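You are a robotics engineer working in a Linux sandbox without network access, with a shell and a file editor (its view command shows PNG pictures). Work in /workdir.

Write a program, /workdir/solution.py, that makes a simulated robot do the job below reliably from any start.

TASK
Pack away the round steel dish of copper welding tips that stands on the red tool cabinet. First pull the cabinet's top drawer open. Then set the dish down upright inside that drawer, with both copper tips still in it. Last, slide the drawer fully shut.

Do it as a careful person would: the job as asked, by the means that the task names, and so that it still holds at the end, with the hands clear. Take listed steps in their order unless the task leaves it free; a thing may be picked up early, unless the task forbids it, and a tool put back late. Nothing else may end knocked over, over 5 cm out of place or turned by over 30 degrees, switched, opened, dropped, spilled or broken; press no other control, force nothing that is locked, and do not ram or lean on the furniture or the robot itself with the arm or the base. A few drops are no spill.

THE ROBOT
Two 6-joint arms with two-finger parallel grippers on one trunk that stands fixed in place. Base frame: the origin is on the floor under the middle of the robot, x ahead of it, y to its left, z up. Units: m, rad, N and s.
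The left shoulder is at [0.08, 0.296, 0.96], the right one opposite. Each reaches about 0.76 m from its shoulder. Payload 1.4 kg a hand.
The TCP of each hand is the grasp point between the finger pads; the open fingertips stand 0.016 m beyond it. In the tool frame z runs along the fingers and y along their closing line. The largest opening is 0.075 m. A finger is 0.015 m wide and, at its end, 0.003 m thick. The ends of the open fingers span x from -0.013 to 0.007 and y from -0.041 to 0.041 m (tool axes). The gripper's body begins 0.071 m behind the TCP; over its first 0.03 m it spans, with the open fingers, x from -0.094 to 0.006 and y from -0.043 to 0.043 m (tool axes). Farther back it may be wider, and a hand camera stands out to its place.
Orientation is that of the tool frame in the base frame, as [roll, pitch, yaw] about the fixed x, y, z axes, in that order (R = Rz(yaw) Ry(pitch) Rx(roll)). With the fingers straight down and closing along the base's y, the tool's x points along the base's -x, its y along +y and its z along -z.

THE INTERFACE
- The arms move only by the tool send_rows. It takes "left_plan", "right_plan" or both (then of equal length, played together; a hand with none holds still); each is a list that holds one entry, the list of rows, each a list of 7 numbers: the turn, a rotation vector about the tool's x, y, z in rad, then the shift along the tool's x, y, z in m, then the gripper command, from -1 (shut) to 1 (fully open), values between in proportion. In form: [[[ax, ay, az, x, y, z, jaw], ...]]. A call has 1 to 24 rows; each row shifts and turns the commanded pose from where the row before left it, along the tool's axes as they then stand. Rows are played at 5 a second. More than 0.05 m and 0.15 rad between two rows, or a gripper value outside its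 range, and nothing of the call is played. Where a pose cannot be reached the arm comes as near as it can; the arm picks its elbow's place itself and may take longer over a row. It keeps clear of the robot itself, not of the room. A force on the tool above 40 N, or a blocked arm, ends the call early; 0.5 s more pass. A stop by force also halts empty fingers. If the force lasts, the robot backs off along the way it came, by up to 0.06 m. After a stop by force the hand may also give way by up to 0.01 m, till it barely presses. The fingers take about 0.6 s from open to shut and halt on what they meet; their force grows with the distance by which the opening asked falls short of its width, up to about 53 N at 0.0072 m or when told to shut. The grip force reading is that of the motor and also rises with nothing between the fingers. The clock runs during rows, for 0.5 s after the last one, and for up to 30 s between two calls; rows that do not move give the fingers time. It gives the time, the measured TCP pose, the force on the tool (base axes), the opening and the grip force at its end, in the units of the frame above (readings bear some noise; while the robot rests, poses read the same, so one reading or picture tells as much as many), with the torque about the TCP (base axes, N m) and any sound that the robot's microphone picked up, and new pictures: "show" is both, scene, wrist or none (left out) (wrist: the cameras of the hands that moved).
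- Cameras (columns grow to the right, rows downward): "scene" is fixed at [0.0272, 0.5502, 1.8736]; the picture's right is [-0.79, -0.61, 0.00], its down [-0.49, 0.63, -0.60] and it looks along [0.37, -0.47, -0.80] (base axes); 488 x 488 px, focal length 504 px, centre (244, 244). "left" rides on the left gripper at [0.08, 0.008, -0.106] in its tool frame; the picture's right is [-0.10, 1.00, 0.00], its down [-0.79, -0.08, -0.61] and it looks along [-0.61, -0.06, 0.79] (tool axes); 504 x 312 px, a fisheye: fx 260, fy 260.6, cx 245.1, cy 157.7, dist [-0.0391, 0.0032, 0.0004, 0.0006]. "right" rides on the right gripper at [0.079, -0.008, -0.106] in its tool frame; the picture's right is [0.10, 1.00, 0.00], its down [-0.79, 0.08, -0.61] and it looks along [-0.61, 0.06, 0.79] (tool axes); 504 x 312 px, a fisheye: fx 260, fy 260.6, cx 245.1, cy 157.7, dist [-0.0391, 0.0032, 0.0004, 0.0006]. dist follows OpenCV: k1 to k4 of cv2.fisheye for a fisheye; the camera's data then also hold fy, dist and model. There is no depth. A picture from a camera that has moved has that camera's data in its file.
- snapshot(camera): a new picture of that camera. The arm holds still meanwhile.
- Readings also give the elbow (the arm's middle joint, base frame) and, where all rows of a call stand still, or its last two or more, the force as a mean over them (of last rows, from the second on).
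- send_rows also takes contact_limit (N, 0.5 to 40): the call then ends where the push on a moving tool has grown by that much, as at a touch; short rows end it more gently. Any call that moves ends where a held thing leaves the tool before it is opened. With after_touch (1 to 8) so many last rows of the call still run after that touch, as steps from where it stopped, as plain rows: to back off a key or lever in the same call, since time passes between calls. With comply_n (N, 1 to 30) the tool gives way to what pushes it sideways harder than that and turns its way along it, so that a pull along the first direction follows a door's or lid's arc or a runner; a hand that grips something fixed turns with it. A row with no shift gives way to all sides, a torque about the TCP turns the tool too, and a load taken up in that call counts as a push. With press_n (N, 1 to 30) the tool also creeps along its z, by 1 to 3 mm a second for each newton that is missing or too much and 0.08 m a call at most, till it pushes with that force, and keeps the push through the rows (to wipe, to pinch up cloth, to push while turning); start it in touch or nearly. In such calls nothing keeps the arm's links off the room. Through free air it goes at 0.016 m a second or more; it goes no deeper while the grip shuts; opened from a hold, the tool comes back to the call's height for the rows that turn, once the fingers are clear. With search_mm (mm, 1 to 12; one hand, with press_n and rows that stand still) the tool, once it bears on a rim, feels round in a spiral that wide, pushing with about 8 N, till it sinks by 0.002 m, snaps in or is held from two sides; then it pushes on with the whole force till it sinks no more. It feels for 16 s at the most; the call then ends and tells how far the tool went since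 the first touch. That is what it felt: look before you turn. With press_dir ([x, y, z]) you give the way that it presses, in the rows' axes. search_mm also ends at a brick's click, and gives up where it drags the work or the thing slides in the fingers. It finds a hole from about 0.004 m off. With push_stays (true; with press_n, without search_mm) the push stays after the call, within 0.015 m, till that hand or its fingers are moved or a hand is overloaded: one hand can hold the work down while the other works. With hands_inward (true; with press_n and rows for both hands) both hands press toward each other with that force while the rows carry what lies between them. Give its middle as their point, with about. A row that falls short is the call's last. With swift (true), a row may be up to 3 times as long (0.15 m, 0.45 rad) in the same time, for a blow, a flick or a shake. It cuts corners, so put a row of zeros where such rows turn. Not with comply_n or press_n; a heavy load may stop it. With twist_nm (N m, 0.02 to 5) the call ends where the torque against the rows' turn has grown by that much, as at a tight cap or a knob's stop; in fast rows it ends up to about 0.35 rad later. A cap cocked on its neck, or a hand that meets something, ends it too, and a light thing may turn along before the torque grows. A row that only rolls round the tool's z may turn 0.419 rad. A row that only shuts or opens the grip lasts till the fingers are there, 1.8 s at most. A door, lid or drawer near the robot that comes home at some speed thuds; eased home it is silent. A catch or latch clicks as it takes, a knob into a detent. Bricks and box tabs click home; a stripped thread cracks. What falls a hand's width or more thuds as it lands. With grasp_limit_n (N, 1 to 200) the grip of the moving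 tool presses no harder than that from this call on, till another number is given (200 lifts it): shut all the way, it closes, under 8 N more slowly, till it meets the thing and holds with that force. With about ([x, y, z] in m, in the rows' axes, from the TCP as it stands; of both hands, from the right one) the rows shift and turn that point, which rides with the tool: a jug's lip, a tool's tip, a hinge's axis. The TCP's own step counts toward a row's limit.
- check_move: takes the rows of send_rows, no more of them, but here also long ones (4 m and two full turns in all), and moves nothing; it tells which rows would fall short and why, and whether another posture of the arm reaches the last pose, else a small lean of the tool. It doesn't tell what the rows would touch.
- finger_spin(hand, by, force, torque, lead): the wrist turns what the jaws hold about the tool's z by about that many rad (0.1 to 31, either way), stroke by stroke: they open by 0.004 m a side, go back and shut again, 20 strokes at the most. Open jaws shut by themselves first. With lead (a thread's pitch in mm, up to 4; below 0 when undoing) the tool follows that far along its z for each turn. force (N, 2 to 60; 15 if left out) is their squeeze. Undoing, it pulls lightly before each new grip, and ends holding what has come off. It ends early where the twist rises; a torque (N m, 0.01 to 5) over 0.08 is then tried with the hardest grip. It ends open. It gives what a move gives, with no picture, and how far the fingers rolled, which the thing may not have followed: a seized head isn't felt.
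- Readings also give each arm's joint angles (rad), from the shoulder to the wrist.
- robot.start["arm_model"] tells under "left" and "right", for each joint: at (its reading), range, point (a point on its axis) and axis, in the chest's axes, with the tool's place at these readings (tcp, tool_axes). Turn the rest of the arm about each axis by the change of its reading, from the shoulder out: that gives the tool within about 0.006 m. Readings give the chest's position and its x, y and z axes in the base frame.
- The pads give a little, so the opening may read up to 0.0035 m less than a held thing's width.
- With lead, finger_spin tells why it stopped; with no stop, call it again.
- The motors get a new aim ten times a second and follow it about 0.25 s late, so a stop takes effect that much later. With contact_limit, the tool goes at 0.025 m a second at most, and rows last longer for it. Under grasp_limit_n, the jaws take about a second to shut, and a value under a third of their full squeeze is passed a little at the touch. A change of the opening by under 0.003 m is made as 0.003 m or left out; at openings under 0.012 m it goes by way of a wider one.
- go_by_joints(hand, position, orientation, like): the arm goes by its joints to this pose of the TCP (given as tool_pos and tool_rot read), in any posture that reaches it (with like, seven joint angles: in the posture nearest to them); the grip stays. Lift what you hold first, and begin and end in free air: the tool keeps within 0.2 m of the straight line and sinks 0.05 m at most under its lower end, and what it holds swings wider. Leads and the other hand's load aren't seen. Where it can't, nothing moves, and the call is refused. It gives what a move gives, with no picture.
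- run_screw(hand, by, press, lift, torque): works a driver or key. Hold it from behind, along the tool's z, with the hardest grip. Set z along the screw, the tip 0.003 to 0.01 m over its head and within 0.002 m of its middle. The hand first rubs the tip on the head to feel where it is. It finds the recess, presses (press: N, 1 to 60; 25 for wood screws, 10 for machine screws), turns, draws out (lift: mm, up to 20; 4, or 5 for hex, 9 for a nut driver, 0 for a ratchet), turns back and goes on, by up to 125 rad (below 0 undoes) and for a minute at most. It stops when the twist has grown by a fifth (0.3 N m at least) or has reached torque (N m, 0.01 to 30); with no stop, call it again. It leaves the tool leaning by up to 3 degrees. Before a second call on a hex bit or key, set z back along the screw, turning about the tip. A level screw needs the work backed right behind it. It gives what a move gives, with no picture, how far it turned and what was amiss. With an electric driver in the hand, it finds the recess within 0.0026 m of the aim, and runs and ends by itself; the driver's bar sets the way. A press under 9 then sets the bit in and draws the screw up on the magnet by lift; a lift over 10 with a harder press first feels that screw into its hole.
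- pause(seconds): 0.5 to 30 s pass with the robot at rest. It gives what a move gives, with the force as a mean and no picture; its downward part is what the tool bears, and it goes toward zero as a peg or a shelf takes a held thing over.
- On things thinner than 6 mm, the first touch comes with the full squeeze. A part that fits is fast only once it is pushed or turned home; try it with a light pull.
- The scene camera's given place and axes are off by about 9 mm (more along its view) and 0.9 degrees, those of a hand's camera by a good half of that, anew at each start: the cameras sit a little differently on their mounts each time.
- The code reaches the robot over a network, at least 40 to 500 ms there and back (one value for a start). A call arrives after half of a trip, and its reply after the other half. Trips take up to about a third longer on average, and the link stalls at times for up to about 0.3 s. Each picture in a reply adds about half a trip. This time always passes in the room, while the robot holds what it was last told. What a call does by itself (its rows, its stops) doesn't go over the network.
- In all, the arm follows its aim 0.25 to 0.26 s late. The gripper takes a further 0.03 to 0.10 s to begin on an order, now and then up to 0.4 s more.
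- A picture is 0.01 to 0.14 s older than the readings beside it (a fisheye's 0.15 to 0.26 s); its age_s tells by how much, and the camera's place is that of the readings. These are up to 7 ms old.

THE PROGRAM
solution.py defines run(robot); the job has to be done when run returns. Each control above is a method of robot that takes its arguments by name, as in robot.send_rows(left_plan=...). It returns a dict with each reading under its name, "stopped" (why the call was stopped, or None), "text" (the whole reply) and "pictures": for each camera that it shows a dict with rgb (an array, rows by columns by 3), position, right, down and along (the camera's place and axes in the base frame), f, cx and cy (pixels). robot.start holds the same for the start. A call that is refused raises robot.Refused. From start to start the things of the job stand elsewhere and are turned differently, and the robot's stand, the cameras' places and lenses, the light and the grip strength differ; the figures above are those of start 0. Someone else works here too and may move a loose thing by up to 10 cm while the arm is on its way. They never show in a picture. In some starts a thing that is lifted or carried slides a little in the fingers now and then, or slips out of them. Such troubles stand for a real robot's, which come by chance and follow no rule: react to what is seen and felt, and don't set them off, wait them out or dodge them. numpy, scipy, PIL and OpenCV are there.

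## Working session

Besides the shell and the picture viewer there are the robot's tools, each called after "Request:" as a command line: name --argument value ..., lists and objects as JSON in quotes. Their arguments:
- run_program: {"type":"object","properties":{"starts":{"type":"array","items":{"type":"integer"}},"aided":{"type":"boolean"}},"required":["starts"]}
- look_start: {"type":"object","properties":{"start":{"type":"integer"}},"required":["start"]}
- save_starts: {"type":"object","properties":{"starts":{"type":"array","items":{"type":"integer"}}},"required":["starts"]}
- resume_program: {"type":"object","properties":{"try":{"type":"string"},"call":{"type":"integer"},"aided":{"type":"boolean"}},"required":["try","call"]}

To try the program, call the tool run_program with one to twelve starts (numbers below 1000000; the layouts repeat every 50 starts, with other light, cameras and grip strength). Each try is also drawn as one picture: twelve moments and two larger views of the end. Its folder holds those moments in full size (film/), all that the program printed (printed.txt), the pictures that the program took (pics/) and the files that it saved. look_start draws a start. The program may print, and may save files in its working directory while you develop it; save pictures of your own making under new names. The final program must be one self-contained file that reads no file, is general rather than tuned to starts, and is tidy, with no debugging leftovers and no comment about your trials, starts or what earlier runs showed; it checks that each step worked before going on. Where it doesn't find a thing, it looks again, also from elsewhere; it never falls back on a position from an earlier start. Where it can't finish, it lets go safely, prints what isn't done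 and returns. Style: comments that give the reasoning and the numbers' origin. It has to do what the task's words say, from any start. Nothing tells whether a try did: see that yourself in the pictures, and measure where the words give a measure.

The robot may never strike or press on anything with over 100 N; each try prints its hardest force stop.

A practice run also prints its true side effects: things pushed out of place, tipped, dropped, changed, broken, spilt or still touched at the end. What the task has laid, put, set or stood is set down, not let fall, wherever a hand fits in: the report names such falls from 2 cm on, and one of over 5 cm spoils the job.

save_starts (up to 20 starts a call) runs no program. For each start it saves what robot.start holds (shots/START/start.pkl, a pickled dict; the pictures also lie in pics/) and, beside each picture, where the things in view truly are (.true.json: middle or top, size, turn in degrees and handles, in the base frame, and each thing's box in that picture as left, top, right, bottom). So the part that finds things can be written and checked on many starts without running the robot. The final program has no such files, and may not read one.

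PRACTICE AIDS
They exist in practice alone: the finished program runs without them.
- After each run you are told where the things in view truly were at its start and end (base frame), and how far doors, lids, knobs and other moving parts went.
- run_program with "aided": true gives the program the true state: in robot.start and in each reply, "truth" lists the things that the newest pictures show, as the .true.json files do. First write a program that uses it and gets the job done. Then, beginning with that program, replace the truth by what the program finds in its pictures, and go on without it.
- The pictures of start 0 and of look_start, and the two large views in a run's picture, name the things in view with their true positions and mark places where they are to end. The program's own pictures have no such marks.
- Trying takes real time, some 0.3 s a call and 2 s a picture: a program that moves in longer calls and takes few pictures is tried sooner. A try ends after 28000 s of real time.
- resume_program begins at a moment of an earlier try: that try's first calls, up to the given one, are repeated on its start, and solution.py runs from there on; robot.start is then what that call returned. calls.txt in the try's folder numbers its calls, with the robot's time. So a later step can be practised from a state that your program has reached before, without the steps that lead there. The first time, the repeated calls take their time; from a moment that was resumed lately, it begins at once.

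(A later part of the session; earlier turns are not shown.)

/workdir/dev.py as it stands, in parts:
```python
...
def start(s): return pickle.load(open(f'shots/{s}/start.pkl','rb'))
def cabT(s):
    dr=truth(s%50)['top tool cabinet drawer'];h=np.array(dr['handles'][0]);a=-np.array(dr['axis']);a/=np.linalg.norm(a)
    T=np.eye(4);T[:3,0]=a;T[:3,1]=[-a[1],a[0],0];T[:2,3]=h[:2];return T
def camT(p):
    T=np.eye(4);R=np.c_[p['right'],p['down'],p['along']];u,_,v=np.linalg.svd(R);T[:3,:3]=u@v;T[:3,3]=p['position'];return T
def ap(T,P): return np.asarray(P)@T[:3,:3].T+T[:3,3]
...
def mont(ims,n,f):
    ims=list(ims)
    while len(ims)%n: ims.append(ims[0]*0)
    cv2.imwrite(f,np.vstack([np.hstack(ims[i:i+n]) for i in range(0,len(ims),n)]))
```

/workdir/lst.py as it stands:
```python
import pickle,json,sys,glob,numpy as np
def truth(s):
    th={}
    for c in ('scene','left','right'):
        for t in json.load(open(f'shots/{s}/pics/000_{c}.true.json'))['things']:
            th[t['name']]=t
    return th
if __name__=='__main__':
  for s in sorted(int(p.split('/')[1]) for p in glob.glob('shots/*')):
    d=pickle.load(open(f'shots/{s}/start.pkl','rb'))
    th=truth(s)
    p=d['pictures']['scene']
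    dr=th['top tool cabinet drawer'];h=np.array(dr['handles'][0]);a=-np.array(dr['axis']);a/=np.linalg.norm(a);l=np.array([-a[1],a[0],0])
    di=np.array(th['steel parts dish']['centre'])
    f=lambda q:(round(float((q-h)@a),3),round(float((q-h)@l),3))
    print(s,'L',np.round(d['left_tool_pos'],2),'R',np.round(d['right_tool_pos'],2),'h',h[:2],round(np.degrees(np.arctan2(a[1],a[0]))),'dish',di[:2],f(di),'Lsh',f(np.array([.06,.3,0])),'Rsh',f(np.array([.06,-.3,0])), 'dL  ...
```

View /workdir/pics/z.png

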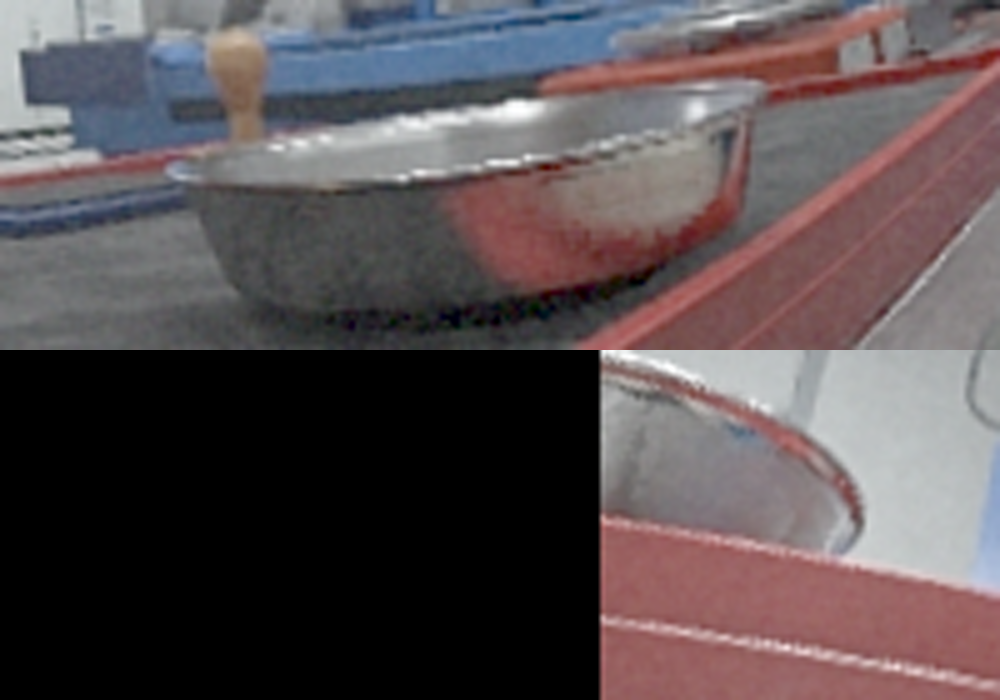

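```bash
cd /workdir; cat > src/p1_base.py <<'E'
"""Pack the steel dish of copper tips away in the top drawer of the red tool cabinet.

The scene camera finds the cabinet and the dish. One hand pinches the drawer's pull from above
and below and draws it out. The hand that reaches the dish best pinches its wall, carries it low
over the drawer and sets it down by feel. Then the drawer is eased shut.

The hands lie up to 2 cm and 6 degrees from where they are read, so before each fine move the
hand's own camera measures its pose against the cabinet's edges.

Places are given in the cabinet's frame: the origin is on the floor under the middle of the shut
top pull, u runs into the cabinet, v along its front to the left, z up. Units: m, rad, N.
"""
import itertools

import cv2
import numpy as np
from scipy.optimize import least_squares
from scipy.spatial.transform import Rotation

U, V, UP = np.eye(3)

# The cabinet's build, measured by fitting boxes to its edges in pictures from many sides.
FRONT, BACK, HALF_WIDTH = 0.033, 0.490, 0.339
MAT_Z, LIP_Z, LIP_WIDTH = 0.960, 0.966, 0.0077
PULL_FRONT, PULL_HALF_LENGTH = -0.002, 0.290
PULL_BOTTOM, PULL_TOP = 0.9005, 0.9237
PULL_Z = (PULL_BOTTOM + PULL_TOP) / 2
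DRAWER_PITCH = 0.0935                       # from one pull to the next
PANEL_BACK, PANEL_HALF_WIDTH = 0.050, 0.315  # the drawer's red front panel
PANEL_BOTTOM, PANEL_TOP = 0.835, 0.926
DRAWER_FLOOR, DRAWER_HALF_WIDTH = 0.852, 0.300
SLOT_TOP = 0.930                            # upper edge of the hole that the drawer runs in
BLOCK_HEIGHT = 0.030                        # the cork sanding block that shares the mat

# The dish, measured the same way; heights count from the underside of its foot.
RIM_RADIUS, RIM_Z = 0.0735, 0.0405
BOWL_RADIUS, BOWL_Z = 0.060, 0.014
WALL_FLARE = np.radians(18)

FULL_OPENING = 0.075


class Trouble(Exception):
    """A step cannot be finished; the message says why."""


def unit(vector):
    vector = np.asarray(vector, float)
    return vector / np.maximum(np.linalg.norm(vector, axis=-1, keepdims=True), 1e-12)


def turn(rotation_vector):
    return Rotation.from_rotvec(np.array(rotation_vector, float)).as_matrix()


def turn_of(rotation):
    return Rotation.from_matrix(np.array(rotation)).as_rotvec()


def pose(rotation=np.eye(3), position=np.zeros(3)):
    """4x4 poses; like the helpers below it also takes whole stacks of them."""
    result = np.zeros(np.broadcast_shapes(np.shape(rotation)[:-2], np.shape(position)[:-1]) + (4, 4))
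    result[..., :3, :3], result[..., :3, 3], result[..., 3, 3] = rotation, position, 1
    return result


def inverse(frame):
    back = np.swapaxes(frame[..., :3, :3], -1, -2)
    return pose(back, -(back @ frame[..., :3, 3:])[..., 0])


def shifted(frame, offset):
    return pose(position=offset) @ frame


def backed_off(tool, distance):
    """The tool drawn back along its fingers."""
    return tool @ pose(position=[0, 0, -distance])


def transform(frame, points):
    return np.asarray(points) @ np.swapaxes(frame[..., :3, :3], -1, -2) + frame[..., None, :3, 3]


def nudged(frame, change, pivot):
    """The frame turned about the pivot by change[:3], then shifted by change[3:]."""
    rotation = turn(change[..., :3])
    return pose(rotation, pivot - rotation @ pivot + change[..., 3:]) @ frame


def combinations(*choices):
    """Every combination of the choices, as one flat array for each."""
    return [grid.ravel() for grid in np.meshgrid(*choices, indexing="ij")]


def ramp(value, low, high):
    return np.clip((value - low) / (high - low), 0, 1)


def ring(radius, height, count):
    """Points on a level circle, and the circle's direction at each."""
    angle = np.linspace(0, 2 * np.pi, count, endpoint=False)
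    outward = np.c_[np.cos(angle), np.sin(angle), 0 * angle]
    return outward * radius + UP * height, np.cross(UP, outward)


def box(u, v, z):
    """An upright box as its lowest and highest corner."""
    return np.sort([u, v, z], axis=1).T


E
cat > src/p2_vision.py <<'E'
# ---------------------------------------------------------------------------------------------
# Seeing
# ---------------------------------------------------------------------------------------------

def redness(rgb):
    """Over 0.15 for the cabinet's paint, lit or shaded; about 0 for grey, beige, cork and orange."""
    red, green, blue = np.moveaxis(rgb, -1, 0)
    return (red - green - np.abs(green - blue)) / (red + green + blue + 30)


class View:
    """A picture with its lens. `pose` is the camera's; it starts as given, in the base frame."""

    def __init__(self, picture):
        self.rgb = np.asarray(picture["rgb"], np.float32)
        self.focal = np.array([picture["f"], picture.get("fy", picture["f"])])
        self.centre = np.array([picture["cx"], picture["cy"]]) - 0.5
        self.fisheye = np.asarray(picture["dist"]) if picture.get("model") == "fisheye" else None
        axes = np.c_[picture["right"], picture["down"], picture["along"]]
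        self.pose = pose(turn(turn_of(axes)), picture["position"])
        self.usable = np.zeros(self.rgb.shape[:2], np.float32)
        self.usable[3:-3, 3:-3] = 1
        if self.fisheye is not None:
            rows, columns = np.indices(self.usable.shape)      # black beyond about 1 rad
            self.usable *= np.hypot(columns - self.centre[0], rows - self.centre[1]) < 0.98 * self.focal[0]

    def project(self, points, camera=None):
        local = transform(inverse(self.pose if camera is None else camera), points)
        across, ahead = local[..., :2], local[..., 2:]
        if self.fisheye is None:
            return self.centre + self.focal * across / np.maximum(ahead, 1e-3)
        radius = np.linalg.norm(across, axis=-1, keepdims=True) + 1e-12
        angle = np.arctan2(radius, ahead)
        angle = angle * np.polyval([*self.fisheye[::-1], 1], angle ** 2)
        return self.centre + self.focal * across * angle / radius

    @staticmethod
    def sample(image, pixels):
        """The image's values at an array (rows, columns, 2) of pixels; zero outside it."""
        return cv2.remap(image, np.clip(pixels, -9, 9999).astype(np.float32), None, cv2.INTER_LINEAR)

    def shows(self, points):
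        return self.sample(self.usable, self.project(points)[None])[0] > 0.99

    def hide(self, points, border):
        """Leave out the part of the picture that the points span, and a border in pixels."""
        hull = cv2.convexHull(self.project(points).astype(np.int32))
        cv2.fillConvexPoly(self.usable, hull, 0)
        cv2.polylines(self.usable, [hull], True, 0, 2 * border)

    def edge_directions(self):
        """Each pixel's edge direction as a double angle, so that dark-to-light counts like
        light-to-dark (steel shows both). Its length levels off above the picture's grain, which
        makes it all but independent of exposure."""
        smooth = cv2.GaussianBlur(np.sqrt(self.rgb + 4), (0, 0), 0.7)
        dx, dy = cv2.Sobel(smooth, -1, 1, 0), cv2.Sobel(smooth, -1, 0, 1)
        xx, yy, xy = (dx * dx).sum(2), (dy * dy).sum(2), (dx * dy).sum(2)
        grain = 8 * np.percentile(xx + yy, 30) + 10
        return (np.dstack([xx - yy, 2 * xy]) * (self.usable / (xx + yy + grain))[..., None]).astype(np.float32)

    def edge_support(self, directions, points, tangents, cameras):
        """For each camera pose and point: 1 where an edge runs along the tangent, -1 across it."""
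        pixels = self.project(points, cameras)
        x, y = np.moveaxis(unit(self.project(points + 0.001 * tangents, cameras) - pixels), -1, 0)
        seen = self.sample(directions, pixels)
        return seen[..., 0] * (y * y - x * x) - seen[..., 1] * 2 * x * y


def climb(score, directions, spread, blurs):
    """The small change that scores best: each round tries many changes, then narrows in on the
    best tenth, with the edges blurred less from round to round."""
    noise = np.random.default_rng(0).normal(size=(len(blurs), 600, len(spread)))
    middle, shape = np.zeros(len(spread)), np.diag(spread)
    for blur, scatter in zip(blurs, noise):
        changes = middle + scatter @ shape.T
        scores = score(cv2.GaussianBlur(directions, (0, 0), blur), changes)
        best = np.argsort(-scores)[:60]
        middle = changes[best].mean(0)
        shape = np.linalg.cholesky(np.cov(changes[best].T) + 1e-12 * np.eye(len(spread)))
    return middle, scores[best].mean()


# The outline of one finger as its camera sees it, in tool axes, with y counted from the pad:
# the pad's slanted edge and the two straight stretches of the finger's back.
FINGER_EDGES = [([-0.016, 0, 0.006], [-0.0395, 0, -0.030]),
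                ([0.006, 0.0012, 0.012], [0.006, 0.005, -0.008]),
                ([0.006, 0.006, -0.014], [0.006, 0.017, -0.040])]
FINGER_CORNERS = [[0.006, 0, 0.016], [-0.010, 0, 0.015], [-0.075, 0, -0.080],
                  [0.006, 0.020, -0.042], [0.006, 0.023, -0.060], [-0.060, 0.023, -0.080]]


def on_finger(points, side, opening):
    return (np.asarray(points) + [0, opening / 2, 0]) * [1, side, 1]


def fit_camera_mount(view, directions, nominal):
    """Where a hand's camera sits on the tool (up to 1 cm off the given place), from the outline
    of the fully open fingers."""
    lines = np.array([np.linspace(*on_finger(edge, side, FULL_OPENING), 8)
                      for side in (-1, 1) for edge in FINGER_EDGES])
    tangents = np.repeat(unit(lines[:, -1] - lines[:, 0]), 8, axis=0)
    spread = np.array([0.004, 0.003, 0.005])

    def score(edges, shifts):
        support = view.edge_support(edges, lines.reshape(-1, 3), tangents, shifted(nominal, shifts))
        return support.mean(1) - 0.002 * ((shifts / spread) ** 2).sum(1)

    return shifted(nominal, climb(score, directions, spread, [2, 2, 1.5, 1.5, 1, 1, 1])[0])


def hide_gripper(view, tool, opening):
    for side in (-1, 1):
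        view.hide(transform(tool, on_finger(FINGER_CORNERS, side, opening)), 4)
    view.usable[int(0.75 * len(view.usable)):] = 0      # the finger rails fill the lowest quarter


OTHER, RED, MIRROR = range(3)


def cabinet_parts(opened):
    """The cabinet as boxes with their paint. Level steel mirrors the red, so it proves nothing."""
    width, depth, lip = (-HALF_WIDTH, HALF_WIDTH), (FRONT, BACK), (0.95, LIP_Z)
    inner = HALF_WIDTH - LIP_WIDTH
    parts = [(box(depth, width, (0.2, 0.955)), RED),
             (box((FRONT + LIP_WIDTH, BACK - LIP_WIDTH), (-inner, inner), (0.95, MAT_Z)), OTHER),
             (box((FRONT, FRONT + LIP_WIDTH), width, lip), RED),
             (box((BACK - LIP_WIDTH, BACK), width, lip), RED),
             (box(depth, (inner, HALF_WIDTH), lip), RED),
             (box(depth, (-inner, -HALF_WIDTH), lip), RED)]
    length = (-PULL_HALF_LENGTH, PULL_HALF_LENGTH)
    for offset in (opened * U, DRAWER_PITCH * UP, 2 * DRAWER_PITCH * UP):
        parts += [(box((PULL_FRONT + 0.001, FRONT), length, (PULL_TOP - 0.003, PULL_TOP)) - offset, MIRROR),
                  (box((PULL_FRONT, PULL_FRONT + 0.003), length, (PULL_BOTTOM, PULL_TOP)) - offset, OTHER)]
    if opened > 0.03:
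        panel = (-PANEL_HALF_WIDTH, PANEL_HALF_WIDTH)
        out = (PANEL_BACK - opened, FRONT)
        parts += [(box((FRONT, PANEL_BACK), panel, (PANEL_BOTTOM, PANEL_TOP)) - opened * U, RED),
                  (box((FRONT - 0.0005, FRONT), panel, (PANEL_BOTTOM, SLOT_TOP)), OTHER),
                  (box(out, panel, (PANEL_BOTTOM, PANEL_TOP - 0.001)), MIRROR)]
    boxes, paints = zip(*parts)
    return np.array(boxes), np.array(paints)


def first_hits(boxes, eye, rays):
    """How far each ray goes before it meets a box (inf if never), and which box that is."""
    with np.errstate(divide="ignore", invalid="ignore"):
        planes = (boxes - eye) / rays[:, None, None]
    enter, leave = planes.min(2).max(2), planes.max(2).min(2)
    enter = np.where((enter <= leave) & (enter > 0), enter, np.inf)
    return enter.min(1), enter.argmin(1)


def paint_edges(view, opened):
    """Points in view where the red paint should end, and the way to the red side in the picture."""
    boxes, paints = cabinet_parts(opened)
    points, tangents = [], []
    for (low, high), axis, corner in itertools.product(boxes, range(3), itertools.product((0, 1), (0, 1))):
        count = int((high - low)[axis] / 0.009)
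        if count > 1:
            share = np.insert(np.tile(corner, (count, 1)).astype(float), axis, (np.arange(count) + 0.5) / count, 1)
            points.append(low + share * (high - low))
            tangents.append(np.tile(np.eye(3)[axis], (count, 1)))
    points, tangents = np.vstack(points), np.vstack(tangents)
    eye = view.pose[:3, 3]
    rays = unit(points - eye)
    beside = unit(np.cross(rays, tangents))
    sides = []
    for sign in (1, -1):
        distance, part = first_hits(boxes, eye, rays + sign * 0.0003 * beside)
        sides.append(np.where(np.isfinite(distance), paints[part], OTHER))
    keep = (sides[0] + sides[1] == RED + OTHER) & view.shows(points)
    keep &= first_hits(boxes, eye, rays)[0] > np.linalg.norm(points - eye, axis=1) - 0.001
    points, tangents, to_red = points[keep], tangents[keep], (beside * (sides[0] - sides[1])[:, None])[keep]
    pixels = view.project(points)
    normals = unit(view.project(points + 0.001 * tangents) - pixels) @ [[0, 1], [-1, 0]]
    facing = ((view.project(points + 0.001 * to_red) - pixels) * normals).sum(1, keepdims=True)
    return points, normals * np.sign(facing)


def match_paint_edges(view, opened, reach):
    """Seek each expected edge within `reach` pixels; gives points, normals and the pixels found."""
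    points, normals = paint_edges(view, opened)
    if not len(points):
        return points, normals, normals
    steps = np.arange(-reach - 2, reach + 2.1, 0.25)
    across = view.project(points)[:, None] + steps[:, None] * normals[:, None]
    colours = view.sample(view.rgb, across)
    red, usable = np.clip(redness(colours), 0, 0.25), view.sample(view.usable, across)
    # Redness 2 pixels to either side says that it is the edge, the colour's slope says where.
    is_edge = ramp(red[:, 16:] - red[:, :-16], 0.05, 0.13) * (red[:, :-16] < 0.1) * usable[:, 16:] * usable[:, :-16]
    strength = is_edge * np.linalg.norm(colours[:, 11:-5] - colours[:, 5:-11], axis=2)
    found = strength.max(1) > 4
    pixels = across[np.arange(len(points)), 8 + strength.argmax(1)]
    return points[found], normals[found], pixels[found]


def fit_to_cabinet(view, opened, pivot, doubt, reaches):
    """Correct view.pose till the cabinet's edges lie on the picture's. `doubt` is how far off it
    may be (three turns about the pivot, three shifts). Gives the number of points that agree."""
    guess, change, agreeing = view.pose, np.zeros(6), 0
    for reach in reaches:
        points, normals, pixels = match_paint_edges(view, opened, reach)
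        if len(points) < 8:
            view.pose = guess
            return 0
        tolerance = max(reach / 5, 0.7)

        def misses(change):
            return ((view.project(points, nudged(guess, change, pivot)) - pixels) * normals).sum(1)

        def costs(change):      # far misses are other things' edges and count for little
            miss = misses(change) / tolerance
            return np.r_[np.sign(miss) * np.sqrt(np.log1p(miss ** 2)), change / doubt]

        change = least_squares(costs, change, x_scale=doubt, max_nfev=40).x
        view.pose = nudged(guess, change, pivot)
        agreeing = int((np.abs(misses(change)) < 1.2).sum())
    return agreeing


def level_grid(us, vs, z):
    return np.dstack([*np.meshgrid(us, vs, indexing="ij"), np.full((len(us), len(vs)), z)])


def find_cabinet(view):
    """The cabinet's pose in the base frame, or None; leaves view.pose in the cabinet's frame.

    Its top is a thin red frame round a dark mat, with the bright pull on the robot's side."""
    cell = 0.006
    grey = view.rgb.mean(2) / np.percentile(view.rgb.mean(2), 90)
    red = ramp(redness(view.rgb), 0.06, 0.2).astype(np.float32)
    dark = ((1 - ramp(grey, 0.5, 0.7)) * (1 - red) - 0.6).astype(np.float32)
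    bright = (ramp(grey, 0.4, 0.9) - 0.5).astype(np.float32)

    u, v, _ = np.moveaxis(level_grid(np.arange(-0.012, 0.5, cell), np.arange(-0.348, 0.35, cell), 0), -1, 0)
    inset = np.minimum(np.minimum(u - FRONT, BACK - u), HALF_WIDTH - np.abs(v))
    frame = 1.0 * (np.abs(inset - 0.004) < 0.009) - (np.abs(inset - 0.028) < 0.009)
    pull = (np.abs(u - 0.009) < 0.009) & (np.abs(v) < PULL_HALF_LENGTH)
    patterns = [(red, LIP_Z, frame), (dark, LIP_Z, 0.05 * (inset > 0.015)), (bright, PULL_TOP, 0.5 * pull)]

    us, vs = np.arange(0.15, 1.5, cell), np.arange(-1.1, 1.1, cell)     # all that the arms can reach
    guesses = []
    for yaw in np.radians(np.arange(-120, 121, 2.5)):
        heading = pose(turn(yaw * UP))
        pixels = {z: view.project(level_grid(us, vs, z), inverse(heading) @ view.pose) for z in (LIP_Z, PULL_TOP)}
        score = sum(cv2.matchTemplate(view.sample(image, pixels[z]), pattern.astype(np.float32), cv2.TM_CCORR)
                    for image, z, pattern in patterns)
        row, column = np.unravel_index(score.argmax(), score.shape)
        guesses.append((score.max(), heading @ pose(position=[us[row] - u[0, 0], vs[column] - v[0, 0], 0])))
    given = view.pose
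    view.pose = inverse(max(guesses, key=lambda guess: guess[0])[1]) @ given
    # The camera's tilt and height are good to 0.5 degrees and 7 mm; the rest is the guess's error.
    if fit_to_cabinet(view, 0, view.pose[:3, 3], np.array([0.009, 0.009, 0.04, 0.03, 0.03, 0.007]), [12, 8, 5, 3]) < 45:
        return None
    heading = turn(turn_of(given[:3, :3] @ view.pose[:3, :3].T) * UP)
    return pose(heading, (given[:3, 3] - heading @ view.pose[:3, 3]) * [1, 1, 0])


def dish_support(view, directions, dishes):
    """How well the edges of the rim and of the bowl's floor show for each of the dish poses."""
    cameras = inverse(dishes) @ view.pose
    rim, rim_tangents = ring(RIM_RADIUS, RIM_Z, 48)
    floor, floor_tangents = ring(BOWL_RADIUS, BOWL_Z, 24)
    sight = cameras[:, None, :3, 3] - floor
    over_rim = floor + sight * (RIM_Z - BOWL_Z) / np.maximum(sight[..., 2:], 1e-3)
    in_sight = np.linalg.norm(over_rim[..., :2], axis=-1) < RIM_RADIUS - 0.003
    return (view.edge_support(directions, rim, rim_tangents, cameras).sum(1)
            + (view.edge_support(directions, floor, floor_tangents, cameras) * in_sight).sum(1)) / 60


def fit_dish(view, guess, doubt, pivot=None):
    """The dish's pose near a guess that is off by about `doubt`, and how well its edges show."""
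    pivot = guess[:3, 3] if pivot is None else pivot
    doubt = np.asarray(doubt)

    def score(edges, changes):
        return dish_support(view, edges, nudged(guess, changes, pivot)) - 0.004 * ((changes / doubt) ** 2).sum(1)

    blur = view.focal[0] * doubt[3:].max() / np.linalg.norm(view.pose[:3, 3] - guess[:3, 3]) / 2
    change, support = climb(score, view.edge_directions(), doubt, np.geomspace(np.clip(blur, 1, 5), 1, 12))
    return nudged(guess, change, pivot), support


def seek_dish(view, u_range, v_range, z):
    """The pose within the ranges at which a dish standing at height z shows best."""
    spots = level_grid(np.arange(*u_range, 0.004), np.arange(*v_range, 0.004), z)
    distance = np.linalg.norm(view.pose[:3, 3] - spots.mean((0, 1)))
    directions = cv2.GaussianBlur(view.edge_directions(), (0, 0), np.clip(view.focal[0] * 0.002 / distance, 1, 3))
    scores = np.array([dish_support(view, directions, pose(position=row)) for row in spots])
    return pose(position=spots.reshape(-1, 3)[scores.argmax()])


E
cat > tv.py <<'E'
import time,sys
from dev import start,cabT,truth,mont
exec(open('src/p1_base.py').read()+open('src/p2_vision.py').read())
np.set_printoptions(precision=1,suppress=True,linewidth=200)
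E=[]
for s in range(50):
    t=time.time();v=View(start(s)['pictures']['scene']);C=find_cabinet(v);t=time.time()-t
    if C is None: print(s,None);continue
    D=inverse(cabT(s))@C;n=fit_to_cabinet(v,0,v.pose[:3,3],np.ones(6)*.002,[3])
    d,sc=fit_dish(v,seek_dish(v,(.06,.44),(-.29,.29),MAT_Z),[1e-4]*3+[.003,.003,1e-4])
    dt=transform(inverse(cabT(s)),[truth(s)['steel parts dish']['centre']])[0]
    E.append([s,*D[:2,3]*1e3,np.degrees(turn_of(D[:3,:3])[2]),n,*(d[:2,3]-dt[:2])*1e3,sc*100,t])
E=np.array(E);print(E.mean(0),E.std(0),E.min(0),E.max(0),sep='\n');print(E[(abs(E[:,1:3]).max(1)>18)|(abs(E[:,5:7]).max(1)>4)|(E[:,7]<50)|(E[:,4]<70)])
E
python3 tv.py
```

```text
[ 24.5  -1.4 -11.6   0.1 206.3  -0.4  -0.7  59.9   0.9]
[ 14.4   9.6  20.2   0.5 142.9   2.2  29.6  10.3   0.1]
[   0.   -21.2  -61.    -0.9   68.    -7.9 -203.2   27.     0.8]
[ 49.   25.8  33.9   1.1 673.    3.9  19.6  76.3   1. ]
[[   2.    25.8    1.5    0.1  108.    -2.9   -1.    73.2    1. ]
 [   3.    -4.4    5.9   -0.1  215.     1.1    1.7   40.4    1. ]
 [   5.     6.    -4.7   -0.2  404.    -0.9   -0.1   46.5    1. ]
 [   6.    -7.7   -1.6    0.3  176.     3.9   -4.2   57.6    0.9]
 [   7.    -8.9  -41.1    0.4   78.    -0.8   14.2   67.8    0.9]
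 [   8.     9.   -12.7   -0.4  467.    -2.7    1.5   48.2    0.9]
 [   9.     9.7   -0.7   -0.4  444.    -4.1   -1.2   52.1    0.8]
 [  10.     8.1  -17.5   -0.4  109.     0.4    6.1   70.6    0.8]
 [  12.    -8.9  -44.1    0.1  129.     0.2    8.8   52.8    0.8]
 [  13.    15.4    5.     0.5  673.    -2.4    0.2   41.4    0.9]
 [  15.    -7.8  -52.9    0.4  135.    -3.1   19.6   58.3    0.9]
 [  16.     2.4  -36.     0.2  110.    -1.6    9.6   69.2    0.9]
 [  17.    -4.4   33.9   -0.9  320.    -2.5   -7.7   52.6    0.9]
 [  18.   -16.   -13.8    1.1   79.    -0.8   10.5   72.2    0.9]
 [  22.    -1.1  -41.1    0.4  100.     0.1    8.4   74.7    1. ]
 [  23.    13.7  -32.4   -0.3  277.    -2.    13.5   61.8    1. ]
 [  25.     2.6  -35.    -0.3  121.    -1.4   11.7   67.     1. ]
 [  26.    -3.8  -25.7   -0.3  187.    -1.3    7.7   64.6    0.9]
 [  28.    -9.     7.9   -0.1  139.     3.1   -4.3   58.7    1. ]
 [  30.    -5.7  -38.2    0.2  193.    -1.9   17.5   61.     0.9]
 [  32.     7.8    2.3    0.   105.    -1.4   -5.5   66.     0.9]
 [  34.    -3.2   -6.3    0.   374.    -1.8    0.9   49.     0.9]
 [  35.     5.8  -32.     0.   138.     1.1    8.7   76.3    1. ]
 [  37.    -9.7  -41.3    0.4  155.     0.5   15.1   74.8    0.9]
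 [  40.     5.2  -21.    -0.9  495.    -3.9    1.2   47.5    0.9]
 [  42.   -21.2  -51.5    0.9  108.     0.8   11.7   58.2    0.9]
 [  43.    -5.    22.4   -0.6  382.    -1.9   -6.9   51.2    0.9]
 [  45.   -16.2  -26.8    0.8  131.    -0.3    8.3   54.1    0.9]
 [  46.   -20.7    4.8    1.1  115.     3.1   -0.4   48.7    0.9]
 [  47.   -13.4   -1.7   -0.4  116.    -7.9 -203.2   27.     0.9]
 [  48.    -3.   -61.     0.3   91.    -0.9   14.8   51.8    0.9]
 [  49.    -0.     6.2   -0.    68.     3.9   -5.5   60.8    0.9]]
```

```bash
cd /workdir; cat > vis.py <<'E'
import time,sys,pickle,glob
from dev import start,cabT,truth,mont,loadpic
exec(open('src/p1_base.py').read()+open('src/p2_vision.py').read())
np.set_printoptions(precision=1,suppress=True,linewidth=200)
def draw(v,op=0,dish=None,z=1.,gam=.7,txt=''):
    im=(255*(v.rgb[:,:,::-1]/255)**gam*(.6+.4*v.usable[...,None])).astype(np.uint8);im=cv2.resize(im,None,fx=z,fy=z,interpolation=cv2.INTER_CUBIC)
    def dots(P,c):
        if len(P):
          for q in v.project(P): cv2.circle(im,tuple(np.clip((q+.5)*z,-9,9999).astype(int).tolist()),1,c,-1)
    if op is not None: dots(paint_edges(v,op)[0],(255,0,0));dots(match_paint_edges(v,op,2)[0],(0,255,0))
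    if dish is not None: dots(transform(dish,ring(RIM_RADIUS,RIM_Z,48)[0]),(0,255,255));dots(transform(dish,ring(BOWL_RADIUS,BOWL_Z,24)[0]),(255,255,0))
    cv2.putText(im,txt,(3,14),0,.5,(0,255,255),1)
    return im
E
python3 -c "
from vis import *
ims=[]
for s in (48,15,47):
    v=View(start(s)['pictures']['scene']);C=find_cabinet(v);ims.append(draw(v))
mont(ims,3,'pics/z.png')"
```

```text
(no output)
```

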